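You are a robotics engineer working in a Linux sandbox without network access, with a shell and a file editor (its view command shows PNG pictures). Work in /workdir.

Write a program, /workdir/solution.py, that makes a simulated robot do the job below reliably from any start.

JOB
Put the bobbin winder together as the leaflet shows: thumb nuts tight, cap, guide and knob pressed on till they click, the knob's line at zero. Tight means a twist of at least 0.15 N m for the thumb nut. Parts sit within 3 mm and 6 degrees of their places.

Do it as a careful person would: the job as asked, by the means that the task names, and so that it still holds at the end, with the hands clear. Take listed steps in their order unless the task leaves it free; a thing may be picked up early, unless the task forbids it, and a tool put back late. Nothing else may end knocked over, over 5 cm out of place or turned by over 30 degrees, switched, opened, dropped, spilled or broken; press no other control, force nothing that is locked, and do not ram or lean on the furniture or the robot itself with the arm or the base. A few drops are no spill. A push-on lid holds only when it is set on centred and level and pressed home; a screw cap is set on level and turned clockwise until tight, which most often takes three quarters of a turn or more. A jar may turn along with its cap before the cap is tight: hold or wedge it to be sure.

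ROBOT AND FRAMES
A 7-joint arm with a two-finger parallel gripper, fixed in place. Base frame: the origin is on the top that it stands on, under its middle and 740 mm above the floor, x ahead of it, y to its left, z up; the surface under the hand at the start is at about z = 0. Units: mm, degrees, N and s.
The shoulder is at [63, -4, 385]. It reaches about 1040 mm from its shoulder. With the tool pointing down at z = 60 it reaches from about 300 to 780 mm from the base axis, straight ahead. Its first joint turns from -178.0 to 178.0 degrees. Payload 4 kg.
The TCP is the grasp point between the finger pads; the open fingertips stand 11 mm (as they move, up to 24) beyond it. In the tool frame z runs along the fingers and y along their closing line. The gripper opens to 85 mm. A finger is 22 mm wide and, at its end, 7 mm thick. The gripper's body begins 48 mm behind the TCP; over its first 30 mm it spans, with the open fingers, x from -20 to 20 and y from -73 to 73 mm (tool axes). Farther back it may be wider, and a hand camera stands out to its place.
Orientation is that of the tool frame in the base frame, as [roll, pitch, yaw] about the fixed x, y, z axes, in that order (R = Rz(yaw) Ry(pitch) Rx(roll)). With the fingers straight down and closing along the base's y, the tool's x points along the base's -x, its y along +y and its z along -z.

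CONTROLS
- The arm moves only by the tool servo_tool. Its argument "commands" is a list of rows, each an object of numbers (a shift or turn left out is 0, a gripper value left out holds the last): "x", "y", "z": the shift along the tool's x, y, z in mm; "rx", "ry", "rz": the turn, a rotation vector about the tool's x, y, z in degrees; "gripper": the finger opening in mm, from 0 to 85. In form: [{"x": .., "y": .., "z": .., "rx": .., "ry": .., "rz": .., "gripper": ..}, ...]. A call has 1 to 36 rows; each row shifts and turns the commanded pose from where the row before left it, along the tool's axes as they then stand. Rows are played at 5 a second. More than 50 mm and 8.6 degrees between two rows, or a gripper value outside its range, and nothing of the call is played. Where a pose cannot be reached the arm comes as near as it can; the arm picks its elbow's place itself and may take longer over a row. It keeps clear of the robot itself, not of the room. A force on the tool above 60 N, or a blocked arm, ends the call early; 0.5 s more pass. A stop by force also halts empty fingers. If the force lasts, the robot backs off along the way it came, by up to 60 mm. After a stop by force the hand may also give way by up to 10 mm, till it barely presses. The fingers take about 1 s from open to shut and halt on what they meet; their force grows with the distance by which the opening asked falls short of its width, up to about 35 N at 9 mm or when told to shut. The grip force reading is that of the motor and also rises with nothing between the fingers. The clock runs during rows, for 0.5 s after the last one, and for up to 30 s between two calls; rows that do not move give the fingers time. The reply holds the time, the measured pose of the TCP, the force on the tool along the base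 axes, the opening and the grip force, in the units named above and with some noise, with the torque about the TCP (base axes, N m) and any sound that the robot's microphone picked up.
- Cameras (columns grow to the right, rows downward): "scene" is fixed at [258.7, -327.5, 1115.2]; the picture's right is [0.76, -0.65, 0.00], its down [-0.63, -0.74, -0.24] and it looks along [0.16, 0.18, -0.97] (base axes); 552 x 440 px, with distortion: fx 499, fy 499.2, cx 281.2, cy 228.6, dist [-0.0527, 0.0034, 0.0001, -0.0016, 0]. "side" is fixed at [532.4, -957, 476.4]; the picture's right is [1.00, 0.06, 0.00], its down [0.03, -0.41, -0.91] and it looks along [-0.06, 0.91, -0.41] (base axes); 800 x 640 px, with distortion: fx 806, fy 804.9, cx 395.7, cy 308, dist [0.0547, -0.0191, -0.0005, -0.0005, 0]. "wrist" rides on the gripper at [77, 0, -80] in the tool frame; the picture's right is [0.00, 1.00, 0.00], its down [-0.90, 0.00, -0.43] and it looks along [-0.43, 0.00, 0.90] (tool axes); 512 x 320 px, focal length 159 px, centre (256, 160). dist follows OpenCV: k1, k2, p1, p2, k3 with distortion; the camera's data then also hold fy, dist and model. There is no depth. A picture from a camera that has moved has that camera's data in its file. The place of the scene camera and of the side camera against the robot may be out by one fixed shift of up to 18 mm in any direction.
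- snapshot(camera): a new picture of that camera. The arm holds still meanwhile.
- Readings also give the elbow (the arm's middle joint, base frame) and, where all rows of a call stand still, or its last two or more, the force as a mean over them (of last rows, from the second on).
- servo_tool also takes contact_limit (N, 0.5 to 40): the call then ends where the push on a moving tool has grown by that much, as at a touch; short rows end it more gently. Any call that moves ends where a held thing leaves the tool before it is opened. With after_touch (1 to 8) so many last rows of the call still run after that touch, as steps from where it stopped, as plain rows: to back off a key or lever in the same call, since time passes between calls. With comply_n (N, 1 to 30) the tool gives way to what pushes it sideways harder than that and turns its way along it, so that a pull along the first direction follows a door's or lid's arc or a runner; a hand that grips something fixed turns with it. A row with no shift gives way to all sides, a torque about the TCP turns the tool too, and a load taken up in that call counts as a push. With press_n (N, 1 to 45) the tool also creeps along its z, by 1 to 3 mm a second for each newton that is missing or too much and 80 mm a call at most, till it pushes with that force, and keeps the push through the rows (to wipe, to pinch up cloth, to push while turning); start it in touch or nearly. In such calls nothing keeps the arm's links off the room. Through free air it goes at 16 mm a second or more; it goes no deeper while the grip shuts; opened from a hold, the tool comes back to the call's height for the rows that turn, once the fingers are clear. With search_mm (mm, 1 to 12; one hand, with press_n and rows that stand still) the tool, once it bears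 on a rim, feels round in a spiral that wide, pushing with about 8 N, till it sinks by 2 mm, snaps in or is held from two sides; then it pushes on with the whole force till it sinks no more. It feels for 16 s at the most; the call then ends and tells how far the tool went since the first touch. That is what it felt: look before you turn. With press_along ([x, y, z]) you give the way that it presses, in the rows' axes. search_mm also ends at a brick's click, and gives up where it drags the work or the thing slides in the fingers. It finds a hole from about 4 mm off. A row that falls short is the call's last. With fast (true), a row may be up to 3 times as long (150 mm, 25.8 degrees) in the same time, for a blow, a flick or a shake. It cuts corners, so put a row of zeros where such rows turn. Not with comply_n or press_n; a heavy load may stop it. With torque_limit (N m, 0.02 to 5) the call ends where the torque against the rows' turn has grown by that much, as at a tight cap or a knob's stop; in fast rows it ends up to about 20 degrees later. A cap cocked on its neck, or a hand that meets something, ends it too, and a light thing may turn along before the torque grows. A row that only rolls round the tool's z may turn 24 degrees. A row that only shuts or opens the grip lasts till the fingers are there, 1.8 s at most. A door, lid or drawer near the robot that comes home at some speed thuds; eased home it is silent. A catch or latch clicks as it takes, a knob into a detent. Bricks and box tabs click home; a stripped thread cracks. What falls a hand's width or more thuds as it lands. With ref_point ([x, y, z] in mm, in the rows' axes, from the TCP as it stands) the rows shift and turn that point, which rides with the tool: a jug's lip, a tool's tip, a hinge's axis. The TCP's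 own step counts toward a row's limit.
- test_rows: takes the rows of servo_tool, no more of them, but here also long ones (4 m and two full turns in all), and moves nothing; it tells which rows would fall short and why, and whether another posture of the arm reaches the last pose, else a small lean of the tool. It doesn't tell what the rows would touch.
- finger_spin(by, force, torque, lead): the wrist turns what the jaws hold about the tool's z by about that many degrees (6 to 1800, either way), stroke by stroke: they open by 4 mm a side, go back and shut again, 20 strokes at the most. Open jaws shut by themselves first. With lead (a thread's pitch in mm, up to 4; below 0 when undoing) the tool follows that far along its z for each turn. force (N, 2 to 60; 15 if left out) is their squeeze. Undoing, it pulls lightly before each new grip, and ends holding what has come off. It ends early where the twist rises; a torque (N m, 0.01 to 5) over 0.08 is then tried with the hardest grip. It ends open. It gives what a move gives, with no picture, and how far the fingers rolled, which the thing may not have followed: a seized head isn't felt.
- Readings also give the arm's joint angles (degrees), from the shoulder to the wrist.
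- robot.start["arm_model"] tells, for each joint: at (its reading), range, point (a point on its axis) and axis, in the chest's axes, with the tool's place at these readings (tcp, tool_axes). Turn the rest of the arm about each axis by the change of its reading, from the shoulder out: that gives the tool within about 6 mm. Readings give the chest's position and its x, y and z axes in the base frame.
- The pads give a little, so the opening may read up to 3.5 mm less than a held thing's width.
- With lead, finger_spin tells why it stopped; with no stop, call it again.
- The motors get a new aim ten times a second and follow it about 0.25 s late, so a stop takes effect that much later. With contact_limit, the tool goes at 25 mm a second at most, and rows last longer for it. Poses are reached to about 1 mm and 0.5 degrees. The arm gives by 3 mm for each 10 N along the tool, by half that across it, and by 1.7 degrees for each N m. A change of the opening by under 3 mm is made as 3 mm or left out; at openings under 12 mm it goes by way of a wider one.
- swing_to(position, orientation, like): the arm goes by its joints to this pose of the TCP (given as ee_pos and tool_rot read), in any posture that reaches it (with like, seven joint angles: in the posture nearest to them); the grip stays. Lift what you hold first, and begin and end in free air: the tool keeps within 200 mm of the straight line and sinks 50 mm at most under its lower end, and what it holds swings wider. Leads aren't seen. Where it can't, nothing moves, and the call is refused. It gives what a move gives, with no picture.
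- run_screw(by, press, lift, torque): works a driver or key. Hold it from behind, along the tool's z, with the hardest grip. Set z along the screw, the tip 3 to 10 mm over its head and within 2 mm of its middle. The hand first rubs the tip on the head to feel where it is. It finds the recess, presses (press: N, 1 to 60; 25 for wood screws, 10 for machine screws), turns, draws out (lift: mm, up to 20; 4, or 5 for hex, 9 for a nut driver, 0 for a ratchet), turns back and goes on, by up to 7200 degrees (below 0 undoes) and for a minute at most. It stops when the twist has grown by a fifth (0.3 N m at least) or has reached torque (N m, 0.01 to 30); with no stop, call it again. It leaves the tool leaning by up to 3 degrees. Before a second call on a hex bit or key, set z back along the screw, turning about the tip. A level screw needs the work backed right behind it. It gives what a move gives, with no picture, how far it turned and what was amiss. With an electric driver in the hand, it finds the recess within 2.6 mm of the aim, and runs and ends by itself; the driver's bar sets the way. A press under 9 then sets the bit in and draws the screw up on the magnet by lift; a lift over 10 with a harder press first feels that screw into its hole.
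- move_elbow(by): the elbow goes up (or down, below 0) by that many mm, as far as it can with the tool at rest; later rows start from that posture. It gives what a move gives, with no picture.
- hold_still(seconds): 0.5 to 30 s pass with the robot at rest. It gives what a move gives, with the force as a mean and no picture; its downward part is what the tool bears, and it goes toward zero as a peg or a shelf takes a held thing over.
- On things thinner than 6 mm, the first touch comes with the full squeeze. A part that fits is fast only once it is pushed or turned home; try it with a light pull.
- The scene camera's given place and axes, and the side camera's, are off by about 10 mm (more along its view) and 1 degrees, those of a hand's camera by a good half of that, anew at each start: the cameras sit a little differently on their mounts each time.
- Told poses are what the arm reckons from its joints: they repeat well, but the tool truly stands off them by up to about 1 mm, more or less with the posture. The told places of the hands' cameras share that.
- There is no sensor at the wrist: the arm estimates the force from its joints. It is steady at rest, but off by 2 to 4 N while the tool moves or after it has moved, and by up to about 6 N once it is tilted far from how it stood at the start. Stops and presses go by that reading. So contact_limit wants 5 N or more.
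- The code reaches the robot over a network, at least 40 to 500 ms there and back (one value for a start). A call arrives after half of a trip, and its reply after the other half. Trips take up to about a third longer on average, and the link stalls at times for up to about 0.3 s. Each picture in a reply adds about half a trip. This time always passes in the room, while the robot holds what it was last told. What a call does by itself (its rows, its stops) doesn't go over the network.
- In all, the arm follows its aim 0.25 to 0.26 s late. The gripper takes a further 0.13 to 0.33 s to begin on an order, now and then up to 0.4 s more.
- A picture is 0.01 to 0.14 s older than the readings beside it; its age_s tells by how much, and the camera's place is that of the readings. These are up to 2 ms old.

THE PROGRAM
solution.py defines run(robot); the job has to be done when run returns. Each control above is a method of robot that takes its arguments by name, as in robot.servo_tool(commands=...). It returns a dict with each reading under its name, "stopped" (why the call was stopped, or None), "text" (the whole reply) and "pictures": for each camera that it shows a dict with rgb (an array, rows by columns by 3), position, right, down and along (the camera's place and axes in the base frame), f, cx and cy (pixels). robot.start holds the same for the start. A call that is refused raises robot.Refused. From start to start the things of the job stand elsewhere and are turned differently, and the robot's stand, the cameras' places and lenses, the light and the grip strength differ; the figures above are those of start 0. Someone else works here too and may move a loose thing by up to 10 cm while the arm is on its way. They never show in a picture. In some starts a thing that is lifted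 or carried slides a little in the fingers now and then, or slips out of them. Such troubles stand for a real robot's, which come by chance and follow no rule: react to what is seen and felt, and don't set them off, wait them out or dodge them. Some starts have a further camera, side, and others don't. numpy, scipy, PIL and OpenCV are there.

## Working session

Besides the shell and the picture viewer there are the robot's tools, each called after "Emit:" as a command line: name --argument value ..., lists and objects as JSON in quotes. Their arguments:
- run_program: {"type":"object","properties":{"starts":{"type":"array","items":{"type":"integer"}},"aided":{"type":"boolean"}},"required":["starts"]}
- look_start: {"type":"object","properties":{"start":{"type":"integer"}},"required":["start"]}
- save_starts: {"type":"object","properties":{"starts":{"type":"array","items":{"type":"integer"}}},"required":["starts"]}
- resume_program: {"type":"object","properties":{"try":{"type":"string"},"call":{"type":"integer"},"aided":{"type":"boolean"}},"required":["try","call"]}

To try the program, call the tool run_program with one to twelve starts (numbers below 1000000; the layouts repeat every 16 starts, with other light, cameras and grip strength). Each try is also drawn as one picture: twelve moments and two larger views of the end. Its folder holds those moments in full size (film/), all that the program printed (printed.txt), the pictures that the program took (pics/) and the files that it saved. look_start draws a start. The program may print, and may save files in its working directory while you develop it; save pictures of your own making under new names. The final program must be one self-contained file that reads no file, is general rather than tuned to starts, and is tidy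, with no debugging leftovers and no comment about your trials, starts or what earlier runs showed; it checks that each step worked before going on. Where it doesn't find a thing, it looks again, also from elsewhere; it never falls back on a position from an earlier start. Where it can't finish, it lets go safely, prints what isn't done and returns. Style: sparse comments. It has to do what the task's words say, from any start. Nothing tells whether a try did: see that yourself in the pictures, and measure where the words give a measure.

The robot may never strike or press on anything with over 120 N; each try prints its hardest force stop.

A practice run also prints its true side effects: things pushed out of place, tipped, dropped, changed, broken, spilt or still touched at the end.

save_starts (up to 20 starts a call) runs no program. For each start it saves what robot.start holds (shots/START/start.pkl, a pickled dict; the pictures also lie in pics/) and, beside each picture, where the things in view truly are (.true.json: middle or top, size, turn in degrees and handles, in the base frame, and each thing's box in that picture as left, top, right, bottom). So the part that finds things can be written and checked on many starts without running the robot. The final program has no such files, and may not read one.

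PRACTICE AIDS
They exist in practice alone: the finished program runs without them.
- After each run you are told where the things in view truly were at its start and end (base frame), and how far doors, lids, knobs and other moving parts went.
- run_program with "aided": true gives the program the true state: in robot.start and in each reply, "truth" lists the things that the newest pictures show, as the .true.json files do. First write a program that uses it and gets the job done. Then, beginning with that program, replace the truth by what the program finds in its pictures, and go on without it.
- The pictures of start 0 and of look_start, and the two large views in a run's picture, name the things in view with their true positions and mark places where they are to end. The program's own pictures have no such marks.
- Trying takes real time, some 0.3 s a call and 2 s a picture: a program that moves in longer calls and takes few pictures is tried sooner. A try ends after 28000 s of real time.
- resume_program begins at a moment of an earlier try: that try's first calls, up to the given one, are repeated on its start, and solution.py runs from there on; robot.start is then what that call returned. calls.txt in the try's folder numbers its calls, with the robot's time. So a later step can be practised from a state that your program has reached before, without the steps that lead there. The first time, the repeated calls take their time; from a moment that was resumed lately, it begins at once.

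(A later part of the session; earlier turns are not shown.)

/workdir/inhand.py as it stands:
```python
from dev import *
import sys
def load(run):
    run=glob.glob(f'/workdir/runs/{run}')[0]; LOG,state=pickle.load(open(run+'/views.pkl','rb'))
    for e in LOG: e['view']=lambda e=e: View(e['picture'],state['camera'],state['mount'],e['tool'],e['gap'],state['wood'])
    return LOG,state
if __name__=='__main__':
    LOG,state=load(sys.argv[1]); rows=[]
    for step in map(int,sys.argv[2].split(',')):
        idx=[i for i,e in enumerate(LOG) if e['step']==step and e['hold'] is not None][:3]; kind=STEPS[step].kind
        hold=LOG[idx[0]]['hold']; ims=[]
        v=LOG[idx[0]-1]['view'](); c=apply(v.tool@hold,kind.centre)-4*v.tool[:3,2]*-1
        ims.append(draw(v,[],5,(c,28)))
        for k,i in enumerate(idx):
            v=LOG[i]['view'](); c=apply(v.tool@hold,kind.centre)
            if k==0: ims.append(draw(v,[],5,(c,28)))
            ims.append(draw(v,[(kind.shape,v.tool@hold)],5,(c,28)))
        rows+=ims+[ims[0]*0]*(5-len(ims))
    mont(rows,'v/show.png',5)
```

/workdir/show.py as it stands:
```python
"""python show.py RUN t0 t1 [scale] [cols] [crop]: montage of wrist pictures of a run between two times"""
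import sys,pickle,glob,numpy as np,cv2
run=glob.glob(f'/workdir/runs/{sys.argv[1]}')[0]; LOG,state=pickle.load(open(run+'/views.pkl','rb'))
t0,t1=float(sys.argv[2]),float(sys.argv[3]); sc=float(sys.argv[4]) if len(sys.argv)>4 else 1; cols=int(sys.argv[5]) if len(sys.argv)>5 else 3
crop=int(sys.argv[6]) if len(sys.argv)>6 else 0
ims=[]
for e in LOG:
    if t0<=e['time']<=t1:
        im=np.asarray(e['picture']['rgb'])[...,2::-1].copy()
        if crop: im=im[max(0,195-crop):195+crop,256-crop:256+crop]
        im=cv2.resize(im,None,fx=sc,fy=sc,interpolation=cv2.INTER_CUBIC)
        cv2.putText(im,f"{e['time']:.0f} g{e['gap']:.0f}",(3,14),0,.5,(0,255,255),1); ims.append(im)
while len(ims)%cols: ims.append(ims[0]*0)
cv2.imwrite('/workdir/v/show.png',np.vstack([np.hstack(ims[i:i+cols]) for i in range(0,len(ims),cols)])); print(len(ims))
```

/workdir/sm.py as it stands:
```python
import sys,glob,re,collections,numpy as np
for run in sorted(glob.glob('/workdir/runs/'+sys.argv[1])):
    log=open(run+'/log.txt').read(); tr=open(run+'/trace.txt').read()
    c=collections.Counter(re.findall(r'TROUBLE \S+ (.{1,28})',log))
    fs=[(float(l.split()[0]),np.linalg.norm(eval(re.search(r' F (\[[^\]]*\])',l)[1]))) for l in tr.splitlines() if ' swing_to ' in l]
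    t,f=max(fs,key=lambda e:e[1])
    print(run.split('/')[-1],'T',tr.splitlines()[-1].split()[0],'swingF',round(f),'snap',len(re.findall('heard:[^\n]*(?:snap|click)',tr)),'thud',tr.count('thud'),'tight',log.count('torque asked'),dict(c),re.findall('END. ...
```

Emit:
run_program --starts '[176,177,178,179,181,190,191,197,207,213,223,229]'

```text
start 176: the program ran to its end; ended at 1728 s after 850 calls; force stops 0; side effects: none; picture: runs/050_start176/film.png
truly, at the start (base frame, mm): winder housing middle [469.0, -42.0, 58.0], turned -60.0 degrees; tension base middle [259.0, 50.0, 5.0], turned 10.0 degrees; felt washer middle [308.0, 298.0, 26.0], turned -48.0 degrees; tension disc middle [268.0, 343.0, 26.0], turned -48.0 degrees; tension disc middle [348.0, 254.0, 26.0], turned -48.0 degrees; felt washer middle [388.0, 210.0, 26.0], turned -48.0 degrees; tension spring middle [93.0, 229.0, 8.0], turned -38.0 degrees; stop lever middle [390.0, -186.0, 5.0], turned 74.0 degrees; drive collar middle [645.0, -422.0, 5.0], turned 98.0 degrees; empty bobbin middle [566.0, -261.0, 6.0], turned -62.0 degrees; felt pad middle [216.0, -55.0, 5.0], turned -105.0 degrees; cone holder middle [227.0, 459.0, 21.0], turned -94.0 degrees; quilting thread cone middle [195.0, 274.0, 50.0], turned 43.0 degrees; square mast middle [234.0, 380.0, 89.0], turned -48.0 degrees; eyelet bar middle [643.0, -13.0, 14.0], turned -55.0 degrees; thumb nut middle [237.0, 193.0, 7.0], turned 100.0 degrees
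truly, at the end (base frame, mm): winder housing middle [469.0, -42.0, 58.0], turned -60.0 degrees; tension base middle [442.0, -68.0, 59.0], turned -41.0 degrees; felt washer middle [443.0, -67.0, 74.0], turned -120.0 degrees; tension disc middle [443.0, -67.0, 71.0], turned -60.0 degrees; tension disc middle [442.0, -68.0, 68.0], turned -117.0 degrees; felt washer middle [442.0, -68.0, 65.0], turned -101.0 degrees; tension spring middle [442.0, -67.0, 84.0], turned -143.0 degrees; stop lever middle [533.0, -121.0, 69.0], turned -150.0 degrees; drive collar middle [484.0, -142.0, 59.0], turned -7.0 degrees; empty bobbin middle [483.0, -142.0, 70.0], turned -76.0 degrees; felt pad middle [451.0, 54.0, 59.0], turned -60.0 degrees; cone holder middle [450.0, 53.0, 84.0], turned -19.0 degrees; quilting thread cone middle [450.0, 53.0, 113.0], turned 13.0 degrees; square mast middle [484.0, -3.0, 129.0], turned -60.0 degrees; eyelet bar middle [484.0, -3.0, 198.0], turned -60.0 degrees; thumb nut middle [550.0, -111.0, 81.0], turned 134.0 degrees
left 0 cpu 58

start 177: the program ran to its end; ended at 1593 s after 819 calls; force stops 0; side effects: none; picture: runs/050_start177/film.png
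truly, at the start (base frame, mm): winder housing middle [527.0, -38.0, 58.0], turned 132.0 degrees; tension base middle [325.0, -24.0, 5.0], turned -119.0 degrees; felt washer middle [298.0, 211.0, 26.0], turned -42.0 degrees; tension disc middle [254.0, 251.0, 26.0], turned -42.0 degrees; tension disc middle [342.0, 170.0, 26.0], turned -42.0 degrees; felt washer middle [387.0, 130.0, 26.0], turned -42.0 degrees; tension spring middle [334.0, 347.0, 8.0], turned -126.0 degrees; stop lever middle [445.0, -131.0, 5.0], turned 179.0 degrees; drive collar middle [672.0, -326.0, 5.0], turned 165.0 degrees; empty bobbin middle [532.0, -237.0, 6.0], turned 66.0 degrees; felt pad middle [303.0, -208.0, 5.0], turned 139.0 degrees; cone holder middle [357.0, -73.0, 21.0], turned 126.0 degrees; quilting thread cone middle [177.0, 388.0, 50.0], turned 175.0 degrees; square mast middle [217.0, 285.0, 89.0], turned -42.0 degrees; eyelet bar middle [517.0, -454.0, 14.0], turned 49.0 degrees; thumb nut middle [292.0, 67.0, 7.0], turned -7.0 degrees
truly, at the end (base frame, mm): winder housing middle [527.0, -38.0, 58.0], turned 132.0 degrees; tension base middle [549.0, -8.0, 59.0], turned -78.0 degrees; felt washer middle [549.0, -8.0, 74.0], turned -94.0 degrees; tension disc middle [549.0, -8.0, 71.0], turned -49.0 degrees; tension disc middle [549.0, -8.0, 68.0], turned -79.0 degrees; felt washer middle [549.0, -8.0, 65.0], turned -64.0 degrees; tension spring middle [549.0, -8.0, 84.0], turned 50.0 degrees; stop lever middle [449.0, 26.0, 69.0], turned 42.0 degrees; drive collar middle [493.0, 58.0, 59.0], turned -168.0 degrees; empty bobbin middle [493.0, 58.0, 70.0], turned 3.0 degrees; felt pad middle [564.0, -128.0, 59.0], turned -169.0 degrees; cone holder middle [565.0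, -128.0, 84.0], turned 121.0 degrees; quilting thread cone middle [565.0, -128.0, 113.0], turned 172.0 degrees; square mast middle [521.0, -79.0, 129.0], turned -48.0 degrees; eyelet bar middle [521.0, -80.0, 198.0], turned 132.0 degrees; thumb nut middle [549.0, -8.0, 99.0], turned -66.0 degrees
left 0 cpu 72

start 178: the program ran to its end; ended at 1518 s after 774 calls; force stops 0; side effects: none; picture: runs/050_start178/film.png
truly, at the start (base frame, mm): winder housing middle [413.0, -109.0, 58.0], turned -42.0 degrees; tension base middle [243.0, -172.0, 5.0], turned 176.0 degrees; felt washer middle [312.0, 186.0, 26.0], turned -42.0 degrees; tension disc middle [267.0, 226.0, 26.0], turned -42.0 degrees; tension disc middle [357.0, 146.0, 26.0], turned -42.0 degrees; felt washer middle [401.0, 106.0, 26.0], turned -42.0 degrees; tension spring middle [315.0, -277.0, 8.0], turned 100.0 degrees; stop lever middle [774.0, -360.0, 5.0], turned 69.0 degrees; drive collar middle [639.0, -101.0, 5.0], turned -43.0 degrees; empty bobbin middle [419.0, -305.0, 6.0], turned 6.0 degrees; felt pad middle [519.0, -15.0, 5.0], turned 137.0 degrees; cone holder middle [434.0, 52.0, 21.0], turned 119.0 degrees; quilting thread cone middle [107.0, 333.0, 50.0], turned -90.0 degrees; square mast middle [230.0, 259.0, 89.0], turned -42.0 degrees; eyelet bar middle [798.0, -189.0, 14.0], turned 114.0 degrees; thumb nut middle [294.0, 41.0, 7.0], turned -74.0 degrees
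truly, at the end (base frame, mm): winder housing middle [413.0, -109.0, 58.0], turned -42.0 degrees; tension base middle [395.0, -142.0, 59.0], turned -166.0 degrees; felt washer middle [395.0, -141.0, 74.0], turned -103.0 degrees; tension disc middle [395.0, -141.0, 71.0], turned -72.0 degrees; tension disc middle [395.0, -141.0, 68.0], turned -102.0 degrees; felt washer middle [395.0, -141.0, 65.0], turned -87.0 degrees; tension spring middle [395.0, -141.0, 84.0], turned 118.0 degrees; stop lever middle [498.0, -165.0, 69.0], turned -132.0 degrees; drive collar middle [456.0, -200.0, 59.0], turned 21.0 degrees; empty bobbin middle [457.0, -200.0, 70.0], turned 54.0 degrees; felt pad middle [366.0, -23.0, 59.0], turned 122.0 degrees; cone holder middle [367.0, -23.0, 84.0], turned 107.0 degrees; quilting thread cone middle [367.0, -23.0, 113.0], turned -102.0 degrees; square mast middle [415.0, -68.0, 129.0], turned -132.0 degrees; eyelet bar middle [415.0, -67.0, 198.0], turned -42.0 degrees; thumb nut middle [511.0, -150.0, 81.0], turned 14.0 degrees
left 0 cpu 52

start 179: the program ran to its end; ended at 1564 s after 773 calls; force stops 0; side effects: none; picture: runs/050_start179/film.png
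truly, at the start (base frame, mm): winder housing middle [450.0, -81.0, 58.0], turned -46.0 degrees; tension base middle [273.0, -126.0, 5.0], turned 160.0 degrees; felt washer middle [327.0, 220.0, 26.0], turned -47.0 degrees; tension disc middle [287.0, 264.0, 26.0], turned -47.0 degrees; tension disc middle [368.0, 176.0, 26.0], turned -47.0 degrees; felt washer middle [409.0, 132.0, 26.0], turned -47.0 degrees; tension spring middle [457.0, 283.0, 8.0], turned -120.0 degrees; stop lever middle [528.0, 88.0, 5.0], turned -27.0 degrees; drive collar middle [737.0, -209.0, 5.0], turned 125.0 degrees; empty bobbin middle [673.0, -345.0, 6.0], turned -50.0 degrees; felt pad middle [356.0, -233.0, 5.0], turned -74.0 degrees; cone holder middle [527.0, 7.0, 21.0], turned -136.0 degrees; quilting thread cone middle [225.0, 405.0, 50.0], turned 169.0 degrees; square mast middle [253.0, 301.0, 89.0], turned -47.0 degrees; eyelet bar middle [851.0, -150.0, 14.0], turned 180.0 degrees; thumb nut middle [234.0, 29.0, 7.0], turned -82.0 degrees
truly, at the end (base frame, mm): winder housing middle [450.0, -81.0, 58.0], turned -46.0 degrees; tension base middle [430.0, -111.0, 59.0], turned 174.0 degrees; felt washer middle [430.0, -111.0, 74.0], turned -133.0 degrees; tension disc middle [430.0, -111.0, 71.0], turned -61.0 degrees; tension disc middle [430.0, -111.0, 68.0], turned -91.0 degrees; felt washer middle [430.0, -111.0, 65.0], turned -91.0 degrees; tension spring middle [429.0, -112.0, 84.0], turned 27.0 degrees; stop lever middle [531.0, -143.0, 69.0], turned -136.0 degrees; drive collar middle [488.0, -175.0, 59.0], turned 3.0 degrees; empty bobbin middle [487.0, -175.0, 70.0], turned -156.0 degrees; felt pad middle [410.0, 8.0, 59.0], turned -15.0 degrees; cone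 holder middle [410.0, 7.0, 84.0], turned -136.0 degrees; quilting thread cone middle [409.0, 8.0, 113.0], turned -87.0 degrees; square mast middle [455.0, -40.0, 129.0], turned -136.0 degrees; eyelet bar middle [454.0, -40.0, 198.0], turned 134.0 degrees; thumb nut middle [430.0, -111.0, 99.0], turned -158.0 degrees
left 0 cpu 54

start 181: the program ran to its end; ended at 1554 s after 786 calls; force stops 0; side effects: none; picture: runs/050_start181/film.png
truly, at the start (base frame, mm): winder housing middle [486.0, -62.0, 58.0], turned 124.0 degrees; tension base middle [426.0, 157.0, 5.0], turned 66.0 degrees; felt washer middle [269.0, 282.0, 26.0], turned -44.0 degrees; tension disc middle [226.0, 323.0, 26.0], turned -44.0 degrees; tension disc middle [313.0, 241.0, 26.0], turned -44.0 degrees; felt washer middle [356.0, 199.0, 26.0], turned -44.0 degrees; tension spring middle [383.0, 279.0, 8.0], turned 18.0 degrees; stop lever middle [509.0, -380.0, 5.0], turned 86.0 degrees; drive collar middle [599.0, 20.0, 5.0], turned -77.0 degrees; empty bobbin middle [374.0, -335.0, 6.0], turned -115.0 degrees; felt pad middle [323.0, 97.0, 5.0], turned 55.0 degrees; cone holder middle [232.0, 219.0, 21.0], turned -173.0 degrees; quilting thread cone middle [25.0, 325.0, 50.0], turned 19.0 degrees; square mast middle [189.0, 358.0, 89.0], turned -44.0 degrees; eyelet bar middle [727.0, -199.0, 14.0], turned 109.0 degrees; thumb nut middle [178.0, 74.0, 7.0], turned -49.0 degrees
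truly, at the end (base frame, mm): winder housing middle [486.0, -62.0, 58.0], turned 124.0 degrees; tension base middle [511.0, -36.0, 59.0], turned 25.0 degrees; felt washer middle [511.0, -36.0, 74.0], turned -102.0 degrees; tension disc middle [512.0, -36.0, 71.0], turned -56.0 degrees; tension disc middle [511.0, -35.0, 68.0], turned -101.0 degrees; felt washer middle [511.0, -35.0, 65.0], turned -86.0 degrees; tension spring middle [511.0, -36.0, 84.0], turned -24.0 degrees; stop lever middle [417.0, 12.0, 69.0], turned 33.0 degrees; drive collar middle [466.0, 37.0, 59.0], turned -58.0 degrees; empty bobbin middle [465.0, 37.0, 70.0], turned 144.0 degrees; felt pad middle [510.0, -157.0, 59.0], turned 35.0 degrees; cone holder middle [510.0, -157.0, 84.0], turned 114.0 degrees; quilting thread cone middle [510.0, -156.0, 113.0], turned -6.0 degrees; square mast middle [474.0, -102.0, 129.0], turned -56.0 degrees; eyelet bar middle [475.0, -102.0, 198.0], turned 124.0 degrees; thumb nut middle [400.0, 1.0, 81.0], turned -97.0 degrees
left 0 cpu 55

start 190: the program ran to its end; ended at 1904 s after 771 calls; force stops 0; side effects: none; picture: runs/050_start190/film.png
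truly, at the start (base frame, mm): winder housing middle [520.0, -115.0, 58.0], turned 125.0 degrees; tension base middle [186.0, 164.0, 5.0], turned 138.0 degrees; felt washer middle [322.0, 223.0, 26.0], turned -45.0 degrees; tension disc middle [279.0, 265.0, 26.0], turned -45.0 degrees; tension disc middle [364.0, 180.0, 26.0], turned -45.0 degrees; felt washer middle [407.0, 138.0, 26.0], turned -45.0 degrees; tension spring middle [205.0, 238.0, 8.0], turned 69.0 degrees; stop lever middle [351.0, -212.0, 5.0], turned 81.0 degrees; drive collar middle [336.0, -126.0, 5.0], turned -148.0 degrees; empty bobbin middle [458.0, -304.0, 6.0], turned -90.0 degrees; felt pad middle [377.0, 304.0, 5.0], turned -84.0 degrees; cone holder middle [344.0, 1.0, 21.0], turned -177.0 degrees; quilting thread cone middle [464.0, 357.0, 50.0], turned -113.0 degrees; square mast middle [244.0, 301.0, 89.0], turned -45.0 degrees; eyelet bar middle [768.0, -256.0, 14.0], turned -40.0 degrees; thumb nut middle [224.0, 3.0, 7.0], turned 52.0 degrees
truly, at the end (base frame, mm): winder housing middle [520.0, -115.0, 58.0], turned 125.0 degrees; tension base middle [545.0, -88.0, 59.0], turned -52.0 degrees; felt washer middle [544.0, -88.0, 74.0], turned -98.0 degrees; tension disc middle [545.0, -88.0, 71.0], turned -55.0 degrees; tension disc middle [544.0, -88.0, 68.0], turned -85.0 degrees; felt washer middle [545.0, -88.0, 65.0], turned -71.0 degrees; tension spring middle [545.0, -88.0, 84.0], turned -106.0 degrees; stop lever middle [450.0, -41.0, 69.0], turned 35.0 degrees; drive collar middle [497.0, -16.0, 59.0], turned -113.0 degrees; empty bobbin middle [497.0, -16.0, 70.0], turned -145.0 degrees; felt pad middle [546.0, -208.0, 59.0], turned -115.0 degrees; cone holder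 middle [547.0, -209.0, 84.0], turned 158.0 degrees; quilting thread cone middle [547.0, -208.0, 113.0], turned -137.0 degrees; square mast middle [509.0, -155.0, 129.0], turned 35.0 degrees; eyelet bar middle [509.0, -155.0, 198.0], turned -55.0 degrees; thumb nut middle [433.0, -53.0, 81.0], turned 6.0 degrees
left 0 cpu 82

start 191: the program ran to its end; ended at 2267 s after 1006 calls; force stops 0; side effects: none; picture: runs/050_start191/film.png
truly, at the start (base frame, mm): winder housing middle [156.0, -243.0, 58.0], turned -178.0 degrees; tension base middle [340.0, -305.0, 5.0], turned 85.0 degrees; felt washer middle [368.0, 62.0, 26.0], turned -89.0 degrees; tension disc middle [368.0, 122.0, 26.0], turned -89.0 degrees; tension disc middle [369.0, 2.0, 26.0], turned -89.0 degrees; felt washer middle [370.0, -58.0, 26.0], turned -89.0 degrees; tension spring middle [466.0, -38.0, 8.0], turned 87.0 degrees; stop lever middle [382.0, -455.0, 5.0], turned 59.0 degrees; drive collar middle [216.0, -409.0, 5.0], turned 28.0 degrees; empty bobbin middle [40.0, -479.0, 6.0], turned 52.0 degrees; felt pad middle [360.0, -200.0, 5.0], turned 115.0 degrees; cone holder middle [219.0, -103.0, 21.0], turned -27.0 degrees; quilting thread cone middle [277.0, 130.0, 50.0], turned -93.0 degrees; square mast middle [367.0, 172.0, 89.0], turned -89.0 degrees; eyelet bar middle [401.0, -663.0, 14.0], turned -18.0 degrees; thumb nut middle [285.0, -49.0, 7.0], turned 88.0 degrees
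truly, at the end (base frame, mm): winder housing middle [156.0, -243.0, 58.0], turned -178.0 degrees; tension base middle [147.0, -208.0, 59.0], turned 60.0 degrees; felt washer middle [146.0, -208.0, 74.0], turned -177.0 degrees; tension disc middle [147.0, -208.0, 71.0], turned -118.0 degrees; tension disc middle [147.0, -208.0, 68.0], turned -164.0 degrees; felt washer middle [147.0, -208.0, 65.0], turned -151.0 degrees; tension spring middle [147.0, -208.0, 84.0], turned -5.0 degrees; stop lever middle [57.0, -263.0, 69.0], turned 92.0 degrees; drive collar middle [60.0, -209.0, 59.0], turned 16.0 degrees; empty bobbin middle [60.0, -209.0, 70.0], turned 54.0 degrees; felt pad middle [249.0, -272.0, 59.0], turned 62.0 degrees; cone holder middle [249.0, -272.0, 84.0], turned -70.0 degrees; quilting thread cone middle [249.0, -273.0, 113.0], turned -105.0 degrees; square mast middle [184.0, -275.0, 129.0], turned 92.0 degrees; eyelet bar middle [184.0, -275.0, 198.0], turned 3.0 degrees; thumb nut middle [146.0, -208.0, 99.0], turned -7.0 degrees
left 0 cpu 85

start 197: the program ran to its end; ended at 2760 s after 1282 calls; force stops 0; side effects: none; picture: runs/050_start197/film.png
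truly, at the start (base frame, mm): winder housing middle [486.0, -62.0, 58.0], turned 124.0 degrees; tension base middle [426.0, 157.0, 5.0], turned 66.0 degrees; felt washer middle [269.0, 282.0, 26.0], turned -44.0 degrees; tension disc middle [226.0, 323.0, 26.0], turned -44.0 degrees; tension disc middle [313.0, 241.0, 26.0], turned -44.0 degrees; felt washer middle [356.0, 199.0, 26.0], turned -44.0 degrees; tension spring middle [383.0, 279.0, 8.0], turned 18.0 degrees; stop lever middle [509.0, -380.0, 5.0], turned 86.0 degrees; drive collar middle [599.0, 20.0, 5.0], turned -77.0 degrees; empty bobbin middle [374.0, -335.0, 6.0], turned -115.0 degrees; felt pad middle [323.0, 97.0, 5.0], turned 55.0 degrees; cone holder middle [232.0, 219.0, 21.0], turned -173.0 degrees; quilting thread cone middle [25.0, 325.0, 50.0], turned 19.0 degrees; square mast middle [189.0, 358.0, 89.0], turned -44.0 degrees; eyelet bar middle [727.0, -199.0, 14.0], turned 109.0 degrees; thumb nut middle [178.0, 74.0, 7.0], turned -49.0 degrees
truly, at the end (base frame, mm): winder housing middle [486.0, -62.0, 58.0], turned 124.0 degrees; tension base middle [512.0, -36.0, 59.0], turned 25.0 degrees; felt washer middle [511.0, -35.0, 74.0], turned -67.0 degrees; tension disc middle [511.0, -36.0, 71.0], turned -57.0 degrees; tension disc middle [511.0, -35.0, 68.0], turned -101.0 degrees; felt washer middle [511.0, -35.0, 65.0], turned -72.0 degrees; tension spring middle [511.0, -35.0, 84.0], turned 111.0 degrees; stop lever middle [417.0, 12.0, 69.0], turned 33.0 degrees; drive collar middle [466.0, 37.0, 59.0], turned -59.0 degrees; empty bobbin middle [465.0, 37.0, 70.0], turned -53.0 degrees; felt pad middle [510.0, -156.0, 59.0], turned 31.0 degrees; cone holder middle [510.0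, -157.0, 84.0], turned 115.0 degrees; quilting thread cone middle [510.0, -157.0, 113.0], turned 7.0 degrees; square mast middle [474.0, -102.0, 129.0], turned -57.0 degrees; eyelet bar middle [474.0, -102.0, 198.0], turned -57.0 degrees; thumb nut middle [400.0, 1.0, 81.0], turned -94.0 degrees
left 0 cpu 218

start 207: the program ran to its end; ended at 1844 s after 903 calls; force stops 0; side effects: none; picture: runs/050_start207/film.png
truly, at the start (base frame, mm): winder housing middle [156.0, -243.0, 58.0], turned -178.0 degrees; tension base middle [340.0, -305.0, 5.0], turned 85.0 degrees; felt washer middle [368.0, 62.0, 26.0], turned -89.0 degrees; tension disc middle [368.0, 122.0, 26.0], turned -89.0 degrees; tension disc middle [369.0, 2.0, 26.0], turned -89.0 degrees; felt washer middle [370.0, -58.0, 26.0], turned -89.0 degrees; tension spring middle [466.0, -38.0, 8.0], turned 87.0 degrees; stop lever middle [382.0, -455.0, 5.0], turned 59.0 degrees; drive collar middle [216.0, -409.0, 5.0], turned 28.0 degrees; empty bobbin middle [40.0, -479.0, 6.0], turned 52.0 degrees; felt pad middle [360.0, -200.0, 5.0], turned 115.0 degrees; cone holder middle [219.0, -103.0, 21.0], turned -27.0 degrees; quilting thread cone middle [277.0, 130.0, 50.0], turned -93.0 degrees; square mast middle [367.0, 172.0, 89.0], turned -89.0 degrees; eyelet bar middle [401.0, -663.0, 14.0], turned -18.0 degrees; thumb nut middle [285.0, -49.0, 7.0], turned 88.0 degrees
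truly, at the end (base frame, mm): winder housing middle [156.0, -243.0, 58.0], turned -178.0 degrees; tension base middle [146.0, -208.0, 59.0], turned 58.0 degrees; felt washer middle [146.0, -208.0, 74.0], turned -179.0 degrees; tension disc middle [146.0, -208.0, 71.0], turned -119.0 degrees; tension disc middle [146.0, -208.0, 68.0], turned -163.0 degrees; felt washer middle [147.0, -208.0, 65.0], turned -148.0 degrees; tension spring middle [146.0, -207.0, 84.0], turned -7.0 degrees; stop lever middle [56.0, -263.0, 69.0], turned 92.0 degrees; drive collar middle [61.0, -209.0, 59.0], turned 16.0 degrees; empty bobbin middle [60.0, -209.0, 70.0], turned 54.0 degrees; felt pad middle [249.0, -272.0, 59.0], turned 100.0 degrees; cone holder middle [249.0, -272.0, 84.0], turned -69.0 degrees; quilting thread cone middle [249.0, -271.0, 113.0], turned -106.0 degrees; square mast middle [184.0, -275.0, 129.0], turned 92.0 degrees; eyelet bar middle [184.0, -275.0, 198.0], turned 2.0 degrees; thumb nut middle [57.0, -283.0, 81.0], turned -5.0 degrees
left 0 cpu 56

start 213: the program ran to its end; ended at 1624 s after 839 calls; force stops 0; side effects: none; picture: runs/050_start213/film.png
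truly, at the start (base frame, mm): winder housing middle [486.0, -62.0, 58.0], turned 124.0 degrees; tension base middle [426.0, 157.0, 5.0], turned 66.0 degrees; felt washer middle [269.0, 282.0, 26.0], turned -44.0 degrees; tension disc middle [226.0, 323.0, 26.0], turned -44.0 degrees; tension disc middle [313.0, 241.0, 26.0], turned -44.0 degrees; felt washer middle [356.0, 199.0, 26.0], turned -44.0 degrees; tension spring middle [383.0, 279.0, 8.0], turned 18.0 degrees; stop lever middle [509.0, -380.0, 5.0], turned 86.0 degrees; drive collar middle [599.0, 20.0, 5.0], turned -77.0 degrees; empty bobbin middle [374.0, -335.0, 6.0], turned -115.0 degrees; felt pad middle [323.0, 97.0, 5.0], turned 55.0 degrees; cone holder middle [232.0, 219.0, 21.0], turned -173.0 degrees; quilting thread cone middle [25.0, 325.0, 50.0], turned 19.0 degrees; square mast middle [189.0, 358.0, 89.0], turned -44.0 degrees; eyelet bar middle [727.0, -199.0, 14.0], turned 109.0 degrees; thumb nut middle [178.0, 74.0, 7.0], turned -49.0 degrees
truly, at the end (base frame, mm): winder housing middle [486.0, -62.0, 58.0], turned 124.0 degrees; tension base middle [511.0, -35.0, 59.0], turned 35.0 degrees; felt washer middle [511.0, -36.0, 74.0], turned -102.0 degrees; tension disc middle [512.0, -36.0, 71.0], turned -57.0 degrees; tension disc middle [511.0, -36.0, 68.0], turned -87.0 degrees; felt washer middle [512.0, -36.0, 65.0], turned -25.0 degrees; tension spring middle [511.0, -36.0, 84.0], turned -24.0 degrees; stop lever middle [417.0, 12.0, 69.0], turned 33.0 degrees; drive collar middle [465.0, 37.0, 59.0], turned -56.0 degrees; empty bobbin middle [466.0, 37.0, 70.0], turned -66.0 degrees; felt pad middle [510.0, -156.0, 59.0], turned 49.0 degrees; cone holder middle [511.0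, -156.0, 84.0], turned -142.0 degrees; quilting thread cone middle [510.0, -156.0, 113.0], turned -99.0 degrees; square mast middle [474.0, -103.0, 129.0], turned 124.0 degrees; eyelet bar middle [474.0, -103.0, 198.0], turned 123.0 degrees; thumb nut middle [400.0, 1.0, 81.0], turned -94.0 degrees
left 0 cpu 74

start 223: the program ran to its end; ended at 2188 s after 959 calls; force stops 0; side effects: none; picture: runs/050_start223/film.png
truly, at the start (base frame, mm): winder housing middle [156.0, -243.0, 58.0], turned -178.0 degrees; tension base middle [340.0, -305.0, 5.0], turned 85.0 degrees; felt washer middle [368.0, 62.0, 26.0], turned -89.0 degrees; tension disc middle [368.0, 122.0, 26.0], turned -89.0 degrees; tension disc middle [369.0, 2.0, 26.0], turned -89.0 degrees; felt washer middle [370.0, -58.0, 26.0], turned -89.0 degrees; tension spring middle [466.0, -38.0, 8.0], turned 87.0 degrees; stop lever middle [382.0, -455.0, 5.0], turned 59.0 degrees; drive collar middle [216.0, -409.0, 5.0], turned 28.0 degrees; empty bobbin middle [40.0, -479.0, 6.0], turned 52.0 degrees; felt pad middle [360.0, -200.0, 5.0], turned 115.0 degrees; cone holder middle [219.0, -103.0, 21.0], turned -27.0 degrees; quilting thread cone middle [277.0, 130.0, 50.0], turned -93.0 degrees; square mast middle [367.0, 172.0, 89.0], turned -89.0 degrees; eyelet bar middle [401.0, -663.0, 14.0], turned -18.0 degrees; thumb nut middle [285.0, -49.0, 7.0], turned 88.0 degrees
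truly, at the end (base frame, mm): winder housing middle [156.0, -243.0, 58.0], turned -178.0 degrees; tension base middle [147.0, -208.0, 59.0], turned 58.0 degrees; felt washer middle [147.0, -208.0, 74.0], turned -178.0 degrees; tension disc middle [147.0, -208.0, 71.0], turned -111.0 degrees; tension disc middle [146.0, -208.0, 68.0], turned -163.0 degrees; felt washer middle [147.0, -208.0, 65.0], turned -148.0 degrees; tension spring middle [146.0, -207.0, 84.0], turned -8.0 degrees; stop lever middle [57.0, -263.0, 69.0], turned 92.0 degrees; drive collar middle [61.0, -209.0, 59.0], turned 15.0 degrees; empty bobbin middle [60.0, -209.0, 70.0], turned 53.0 degrees; felt pad middle [249.0, -273.0, 59.0], turned 66.0 degrees; cone holder middle [249.0, -273.0, 84.0], turned -70.0 degrees; quilting thread cone middle [249.0, -273.0, 113.0], turned -106.0 degrees; square mast middle [184.0, -274.0, 129.0], turned -178.0 degrees; eyelet bar middle [184.0, -275.0, 198.0], turned 2.0 degrees; thumb nut middle [57.0, -283.0, 81.0], turned -6.0 degrees
left 0 cpu 66

start 229: the program ran to its end; ended at 1697 s after 869 calls; force stops 0; side effects: none; picture: runs/050_start229/film.png
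truly, at the start (base frame, mm): winder housing middle [486.0, -62.0, 58.0], turned 124.0 degrees; tension base middle [426.0, 157.0, 5.0], turned 66.0 degrees; felt washer middle [269.0, 282.0, 26.0], turned -44.0 degrees; tension disc middle [226.0, 323.0, 26.0], turned -44.0 degrees; tension disc middle [313.0, 241.0, 26.0], turned -44.0 degrees; felt washer middle [356.0, 199.0, 26.0], turned -44.0 degrees; tension spring middle [383.0, 279.0, 8.0], turned 18.0 degrees; stop lever middle [509.0, -380.0, 5.0], turned 86.0 degrees; drive collar middle [599.0, 20.0, 5.0], turned -77.0 degrees; empty bobbin middle [374.0, -335.0, 6.0], turned -115.0 degrees; felt pad middle [323.0, 97.0, 5.0], turned 55.0 degrees; cone holder middle [232.0, 219.0, 21.0], turned -173.0 degrees; quilting thread cone middle [25.0, 325.0, 50.0], turned 19.0 degrees; square mast middle [189.0, 358.0, 89.0], turned -44.0 degrees; eyelet bar middle [727.0, -199.0, 14.0], turned 109.0 degrees; thumb nut middle [178.0, 74.0, 7.0], turned -49.0 degrees
truly, at the end (base frame, mm): winder housing middle [486.0, -62.0, 58.0], turned 124.0 degrees; tension base middle [512.0, -36.0, 59.0], turned 25.0 degrees; felt washer middle [511.0, -36.0, 74.0], turned -87.0 degrees; tension disc middle [511.0, -36.0, 71.0], turned -57.0 degrees; tension disc middle [511.0, -36.0, 68.0], turned -101.0 degrees; felt washer middle [511.0, -35.0, 65.0], turned -86.0 degrees; tension spring middle [511.0, -36.0, 84.0], turned 111.0 degrees; stop lever middle [418.0, 13.0, 69.0], turned 33.0 degrees; drive collar middle [465.0, 37.0, 59.0], turned 152.0 degrees; empty bobbin middle [466.0, 37.0, 70.0], turned 84.0 degrees; felt pad middle [510.0, -157.0, 59.0], turned 31.0 degrees; cone holder middle [510.0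, -157.0, 84.0], turned 114.0 degrees; quilting thread cone middle [510.0, -157.0, 113.0], turned -7.0 degrees; square mast middle [474.0, -103.0, 129.0], turned -147.0 degrees; eyelet bar middle [474.0, -103.0, 198.0], turned 123.0 degrees; thumb nut middle [511.0, -36.0, 99.0], turned 21.0 degrees
left 0 cpu 82
```

```bash
cd /workdir && python sm.py '050_*' | cut -c1-260; OMP_NUM_THREADS=1 timeout 500 python kn.py '050_*' | cut -c1-120
```

```text
050_start176 T 1728.2 swingF 4 snap 3 thud 0 tight 2 {'the part slipped out of the ': 1} []
050_start177 T 1593.2 swingF 5 snap 3 thud 0 tight 2 {} []
050_start178 T 1518.0 swingF 5 snap 3 thud 0 tight 2 {} []
050_start179 T 1564.4 swingF 5 snap 3 thud 1 tight 2 {'the part slipped out of the ': 1} []
050_start181 T 1553.5 swingF 5 snap 3 thud 0 tight 2 {'the part is not between the ': 1} []
050_start190 T 1903.9 swingF 4 snap 3 thud 0 tight 2 {} []
050_start191 T 2267.4 swingF 3 snap 3 thud 1 tight 2 {'the part has moved': 1, 'the part slipped out of the ': 1} []
050_start197 T 2759.7 swingF 6 snap 3 thud 0 tight 2 {'it is not where it was seen': 1, 'the part slipped out of the ': 1} []
050_start207 T 1843.7 swingF 5 snap 3 thud 0 tight 2 {} []
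050_start213 T 1624.4 swingF 4 snap 3 thud 0 tight 2 {} []
050_start223 T 2187.9 swingF 4 snap 3 thud 0 tight 2 {'the part has moved': 1} []
050_start229 T 1697.2 swingF 6 snap 3 thud 0 tight 2 {} []
050_start176 line -1.7@0.9 -0.5@0.8 -2.0@1.2 -3.1@1.3 -3.5@1.3 0.4@1.0 clicks 3 tight 2
050_start177 line 1.4@0.8 1.3@0.9 1.7@0.8 1.8@0.8 1.1@0.8 0.8@0.9 clicks 3 tight 2
050_start178 line 0.3@1.2 1.3@1.4 0.3@1.1 0.5@1.5 0.1@1.2 1.1@1.0 clicks 3 tight 2
050_start179 line -0.1@0.8 -0.3@0.7 -0.3@0.7 -0.5@0.8 -0.9@1.1 -0.2@1.1 clicks 3 tight 2
050_start181 line 0.5@0.7 2.0@0.9 2.4@0.9 2.1@0.8 1.7@0.8 1.6@0.9 clicks 3 tight 2
050_start190 line -0.2@0.7 -0.8@0.9 -0.4@1.2 -1.3@0.9 -1.3@1.3 -1.8@1.4 clicks 3 tight 2
050_start191 line -2.1@1.0 -0.1@0.9 0.2@1.4 -0.9@1.5 -0.7@1.0 -0.4@1.5 clicks 3 tight 2
050_start197 line 0.2@0.7 0.6@0.8 0.4@0.8 0.3@0.9 0.8@1.1 0.4@0.8 clicks 3 tight 2
050_start207 line 0.9@1.1 -0.0@1.4 0.5@1.0 0.2@1.5 0.2@1.6 -2.1@1.5 clicks 3 tight 2
050_start213 line 0.8@0.5 0.7@0.8 0.3@0.8 0.8@0.7 0.7@0.8 0.7@0.9 clicks 3 tight 2
050_start223 line 0.1@0.5 -0.6@1.0 1.4@0.9 -1.5@1.4 -1.6@1.5 -0.5@1.5 clicks 3 tight 2
050_start229 line -0.4@0.7 -0.8@0.9 -0.4@0.8 -0.1@1.0 -0.7@0.8 -0.3@0.9 clicks 3 tight 2
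```

```bash
cd /workdir && grep -v "track\|measure\|tick\|near " runs/050_start197/log.txt | cut -c1-150 | awk 'NR>18' | grep -n -B6 -A40 "not where it was seen" | head -110
```

```text
78-   press 40 False 51.2
79-   on pin 0.09 [0.2 0.1 0.2] | 0.29 [0.3 0.5 2.6] 10.0 False 
80-   on pin 0.18 [ 0.4 -0.6 -0.3] | 0.25 [ 0.9 -0.6  9.7] 3.0 False 
81-   new guide 0.6 [ 742. -262.    7.] 90.0
82-   leaning 0.07 60
83-   settled 0.04 (array([ 751., -251.,    7.]), np.float64(90.0))  3
84:   TROUBLE 1397.7 it is not where it was seen
85-   on pin 0.22 [-0.4 -0.5 -1.3] | 0.32 [ 1.2 -0.2 10.5] 11.0 False 
86-   hint guide 0.47 [433. -63.  62.]
87-   leaning 0.52 168
88-   settled 0.42 (array([434., -63.,  74.]), np.float64(180.0))  3
89-   hint guide 0.31 [575. -87.  61.]
90-   leaning 0.23 45
91-   settled 0.21 (array([ 575., -100.,   61.]), np.float64(90.0))  3
92-   on pin 0.23 [-0.5 -0.5 -1.6] | 0.34 [ 1.2 -0.1 10.3] 11.0 False 
93-   hint guide 0.29 [ 584. -100.   61.]
94-   leaning 0.28 75
95-   settled 0.27 (array([569., -95.,  61.]), np.float64(90.0))  3
96-   hint guide 0.29 [545. -91.  61.]
97-   leaning 0.36 42
98-   settled 0.24 (array([ 546., -100.,   61.]), np.float64(0.0))  3
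99-   refused [ 72.   2. -13. 128.   1.  45.  -0.] [ 84.  17.   0. 128.   0.  45.   0.] 2
100-   refused [ 72.   2. -13. 128.   1.  45.  -0.] [ 84.  17.   0. 128.   0.  45.   0.] 2
101-   refused [ 86.   8.   2. 121.  -0.  60.   0.] [ 84.  17.   0. 128.   0.  45.   0.] 2
102-   on pin 0.09 [-0.2  0.4  2.2] | 0.23 [-0.8  0.5  3.4] 9.0 False 
103-   hint guide 0.32 [424. -46.  61.]
104-   leaning 0.51 168
105-   settled 0.51 (array([434., -62.,  74.]), np.float64(168.0))  3
106-guide t 2177.6 nothing [434. -62.  74.] lean 168.0 tilt -35.0 cost 0.8 stage
107-   review {'guide': 0.62} [433.8 -61.1  73.6]
108-   settled 0.61 (array([ 388., -324.,    7.]), np.float64(90.0))  3
109-guide t 2250.6 nothing [ 388. -324.    7.] lean 90.0 tilt -35.0 cost 0.9 
110-   review {'guide': 0.69} [ 388.8 -324.3    7.2]
111-   enter 0.0  -6.3 off [-0.1  0.5] F [0.6, -0.4, -2.1]
112-   press 20 True 55.3
113-   on pin 0.42 [ 0.  -0.3  1.7] | 0.45 [-0.   0.5  1.2] 3.0 True 
114-   on pin 0.59 [-0.3  0.4  0.4] | 0.59 [-0.2  0.2  0.4] 1.0 True 
115-knob t 2342.0 nothing [108. 302.   8.] lean 0.0 tilt 0.0 cost 0.6 
116-   review {'spring': 0.15, 'bobbin': 0.21, 'guide': 0.08, 'collar': 0.57, 'knob': 0.82, 'pad': 0.15} [108.7 301.4   8.1]
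117-   refused [  29.   22.  -25.  113. -112.  -17.   67.] [  9.  27. -12. 104. -55.  11.  64.] 2
118-   enter 0.0 BLOCKED -1.3 off [0.1 0.4] F [-4.8, 0.6, -1.4]
119-   press 20 True 55.5
120-   on pin 0.85 [-0.1  0.2 -0.1] | 0.88 [-0.1  0.2  0. ] 1.0 True 
121-   on pin 0.82 [0.2 0.2 0. ] | 0.83 [0.2 0.1 0.1] 0.0 True 
122-pad t 2431.0 nothing [323.  96.   4.] lean 0.0 tilt -20.0 cost 0.4 
123-   review {'pad': 0.73} [321.8  96.2   3.6]
124-   enter 0.0  -5.9 off [0.3 0.4] F [-3.6, 0.9, -0.9]
```

```bash
cd /workdir && grep -n "^guide t" runs/050_start197/log.txt; awk '/^guide t/{c++} c==1' runs/050_start197/log.txt | head -24 | cut -c1-260; T=$(grep -m1 "^guide t" runs/050_start197/log.txt | awk '{print int($3)}'); python show.py 050_start197 $T 1400 0.75 4; awk -v a=$T '$1>a+10 && $1<a+85' runs/050_start197/trace.txt | cut -c1-250 | grep -v hold_still
```

```text
215:guide t 1220.1 nothing [ 575. -352.    7.] lean 90.0 tilt -35.0 cost 0.5 
267:guide t 2177.6 nothing [434. -62.  74.] lean 168.0 tilt -35.0 cost 0.8 stage
273:guide t 2250.6 nothing [ 388. -324.    7.] lean 90.0 tilt -35.0 cost 0.9 
guide t 1220.1 nothing [ 575. -352.    7.] lean 90.0 tilt -35.0 cost 0.5 
   review {'spring': 0.22, 'collar': 0.27, 'bobbin': 0.3, 'guide': 0.42, 'knob': 0.19, 'pad': 0.09} [ 578.3 -347.8    7.2]
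   near 0.47 [-0.8  0.2 -0.2] 7.0 
   measure 0.41 [-0.2 -0.2 -0.1 -0. ] | 0.73 [-2.1 -1.1 -3.1 12.3] SLID 
   measure 0.57 [ 0.  -0.3  0.   0. ] | 0.58 [ 0.1 -0.1  0.1  0. ]  
   track 20 0 0.91 [-0.4  0.1 -0.2] -0.24
   measure 0.43 [ 0.1 -0.5  0.  -0. ] | 0.35 [ 0.4 -0.2  0.4 -0. ]  
   track 20 0 0.9 [ 0.1  0.  -0.3] -0.04
   enter 0.0 BLOCKED 6.9 off [-0.4  0.1] F [0.1, -1.9, -0.9]
   felt 1.5 off [2.7 3.5] None ['chest position: [0.2, -0.1, 384.9]', 'chest axes: [[1.0, 0.0, 0.0001], [0.0, 1.0, 0.0], [-0.0001, 0.0, 1.0]]']
   measure 0.31 [ 0.5  0.3  0.4 -0. ] | 0.74 [5.2 0.8 4.3 2.8] SLID 
   track 20 0 0.81 [ 0.2 -0.1  0. ] 0.02
   enter 0.0 BLOCKED 2.5 off [0.3 0.2] F [-0.1, -0.5, -0.7]
   felt -2.3 off [-4.6 -0.6] None ['chest position: [0.2, -0.1, 384.9]', 'chest axes: [[1.0, 0.0, 0.0001], [0.0, 1.0, 0.0], [-0.0001, 0.0, 1.0]]']
   measure 0.35 [-0.2 -0.  -0.2  0. ] | 0.51 [-4.   0.5 -2.9 -3.4]  
   track 20 0 0.91 [-0.1  0.4 -0.5] 0.13
   enter -0.0 BLOCKED -1.4 off [-0.8 -0.4] F [-0.6, -1.5, 0.2]
   felt -6.5 off [-5.   6.9] stopped in row 5: it sank and bears again, or is held from two sides; the commanded pose is now the measured one ['chest axes: [[1.0, 0.0, 0.0], [0.0, 1.0, 0.0], [0.0, 0.0, 1.0]]', 'stopped in row 5: it sank and bears again, or is 
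   press 20 False 51.2
   press 30 False 51.2
   press 40 False 51.2
   track 20 0 0.83 [0.1 0.  0.1] -0.05
   on pin 0.09 [0.2 0.1 0.2] | 0.29 [0.3 0.5 2.6] 10.0 False 
   on pin 0.18 [ 0.4 -0.6 -0.3] | 0.25 [ 0.9 -0.6  9.7] 3.0 False 
16
1234.9 servo_tool 15 {'contact_limit': 8} [592.7, -333.5, 30.8] F [-5.8, 1.4, -2.9] M [-0.16, -0.38, 0.37] gap 29.7 0.0 None [] 
1238.1 servo_tool 4 {'contact_limit': 8} [591.3, -335.3, 28.0] F [-4.7, 2.1, -1.8] M [-0.34, -0.28, 0.33] gap 29.9 0.1 None [] 
1239.6 servo_tool 1 {} [591.3, -336.5, 27.6] F [-5.6, 1.9, -1.5] M [-0.37, -0.48, 0.36] gap 15.2 22.0 None [] 
1240.7 servo_tool 2 {'contact_limit': 15} [591.7, -336.1, 32.7] F [-4.8, 1.8, -0.6] M [-0.21, -0.51, 0.35] gap 15.2 21.3 None [] 
1242.8 servo_tool 6 {} [622.9, -306.5, 94.2] F [-4.9, 1.5, -0.2] M [-0.11, -0.43, 0.37] gap 15.2 22.1 None [] 
1248.1 swing_to 0 {} [549.8, -213.3, 199.8] F [-2.0, 1.6, -1.3] M [-0.21, -0.33, -0.04] gap 15.2 21.8 None [] [-34, 59, -15, 54, 4, 89, 88]
1250.8 swing_to 0 {} [467.1, -67.5, 367.6] F [-0.6, -1.0, -0.6] M [0.16, -0.21, -0.22] gap 15.2 22.3 None [] [-52, 36, -31, 85, -20, 84, 122]
1253.4 swing_to 0 {} [438.7, -63.0, 117.6] F [-1.3, -0.4, 0.1] M [0.06, -0.18, -0.26] gap 15.2 22.2 None [] [-54, 60, -30, 100, -11, 51, 134]
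1256.6 servo_tool 4 {'contact_limit': 8} [438.9, -62.8, 102.0] F [-1.5, -1.4, -1.9] M [0.13, -0.31, -0.11] gap 15.2 21.6 None [] 
1260.0 servo_tool 4 {'contact_limit': 8} [439.4, -62.9, 99.9] F [-0.9, -0.9, -0.5] M [-0.02, -0.15, -0.06] gap 15.2 22.0 stopped in row 4: the force on the tool changed by as much as was asked; the commanded pos [] 
1261.3 servo_tool 9 {'contact_limit': 6} [439.5, -63.0, 99.9] F [0.1, -1.9, -0.9] M [0.13, -0.08, 0.03] gap 15.2 21.9 stopped in row 3: the force on the tool changed by as much as was asked; the commanded pos [] 
1278.7 servo_tool 5 {'press_n': 8, 'press_along': [-0.6717205893229901, -0.006464657606854829, 0.7407763887176756], 'search_mm': 4} [435.3, -62.3, 94.4] F [-1.3, -3.8, 6.5] M [0.33, 0.06, -0.01] gap 14.5 22.0 None ['the tool went since the first touc
1279.8 servo_tool 2 {} [435.0, -59.5, 98.6] F [-1.9, -2.4, -1.1] M [0.52, -0.2, -0.38] gap 14.5 22.0 None [] 
1280.9 servo_tool 2 {'contact_limit': 8} [439.4, -63.6, 102.5] F [-1.0, 0.4, -1.9] M [0.32, -0.26, -0.11] gap 14.5 22.0 None [] 
1284.3 servo_tool 5 {'contact_limit': 8} [438.2, -68.5, 96.7] F [-0.9, -0.7, -0.2] M [0.16, -0.14, -0.04] gap 14.5 22.7 None [] 
1285.8 servo_tool 6 {'contact_limit': 6} [438.4, -68.7, 96.3] F [-0.1, -0.5, -0.7] M [0.19, -0.03, 0.1] gap 14.5 21.6 stopped in row 4: the force on the tool changed by as much as was asked; the commanded pos [] 
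1303.1 servo_tool 5 {'press_n': 8, 'press_along': [-0.638767817515598, -0.004028548242136054, 0.7693890083081645], 'search_mm': 4} [441.8, -72.5, 91.4] F [-2.5, -2.7, 8.6] M [0.32, -0.21, -0.29] gap 14.7 21.8 None ['the tool went since the first touc
1304.4 servo_tool 3 {} [440.9, -72.0, 99.3] F [-0.5, 0.1, -1.8] M [0.13, -0.14, -0.04] gap 14.7 21.5 None [] 
```

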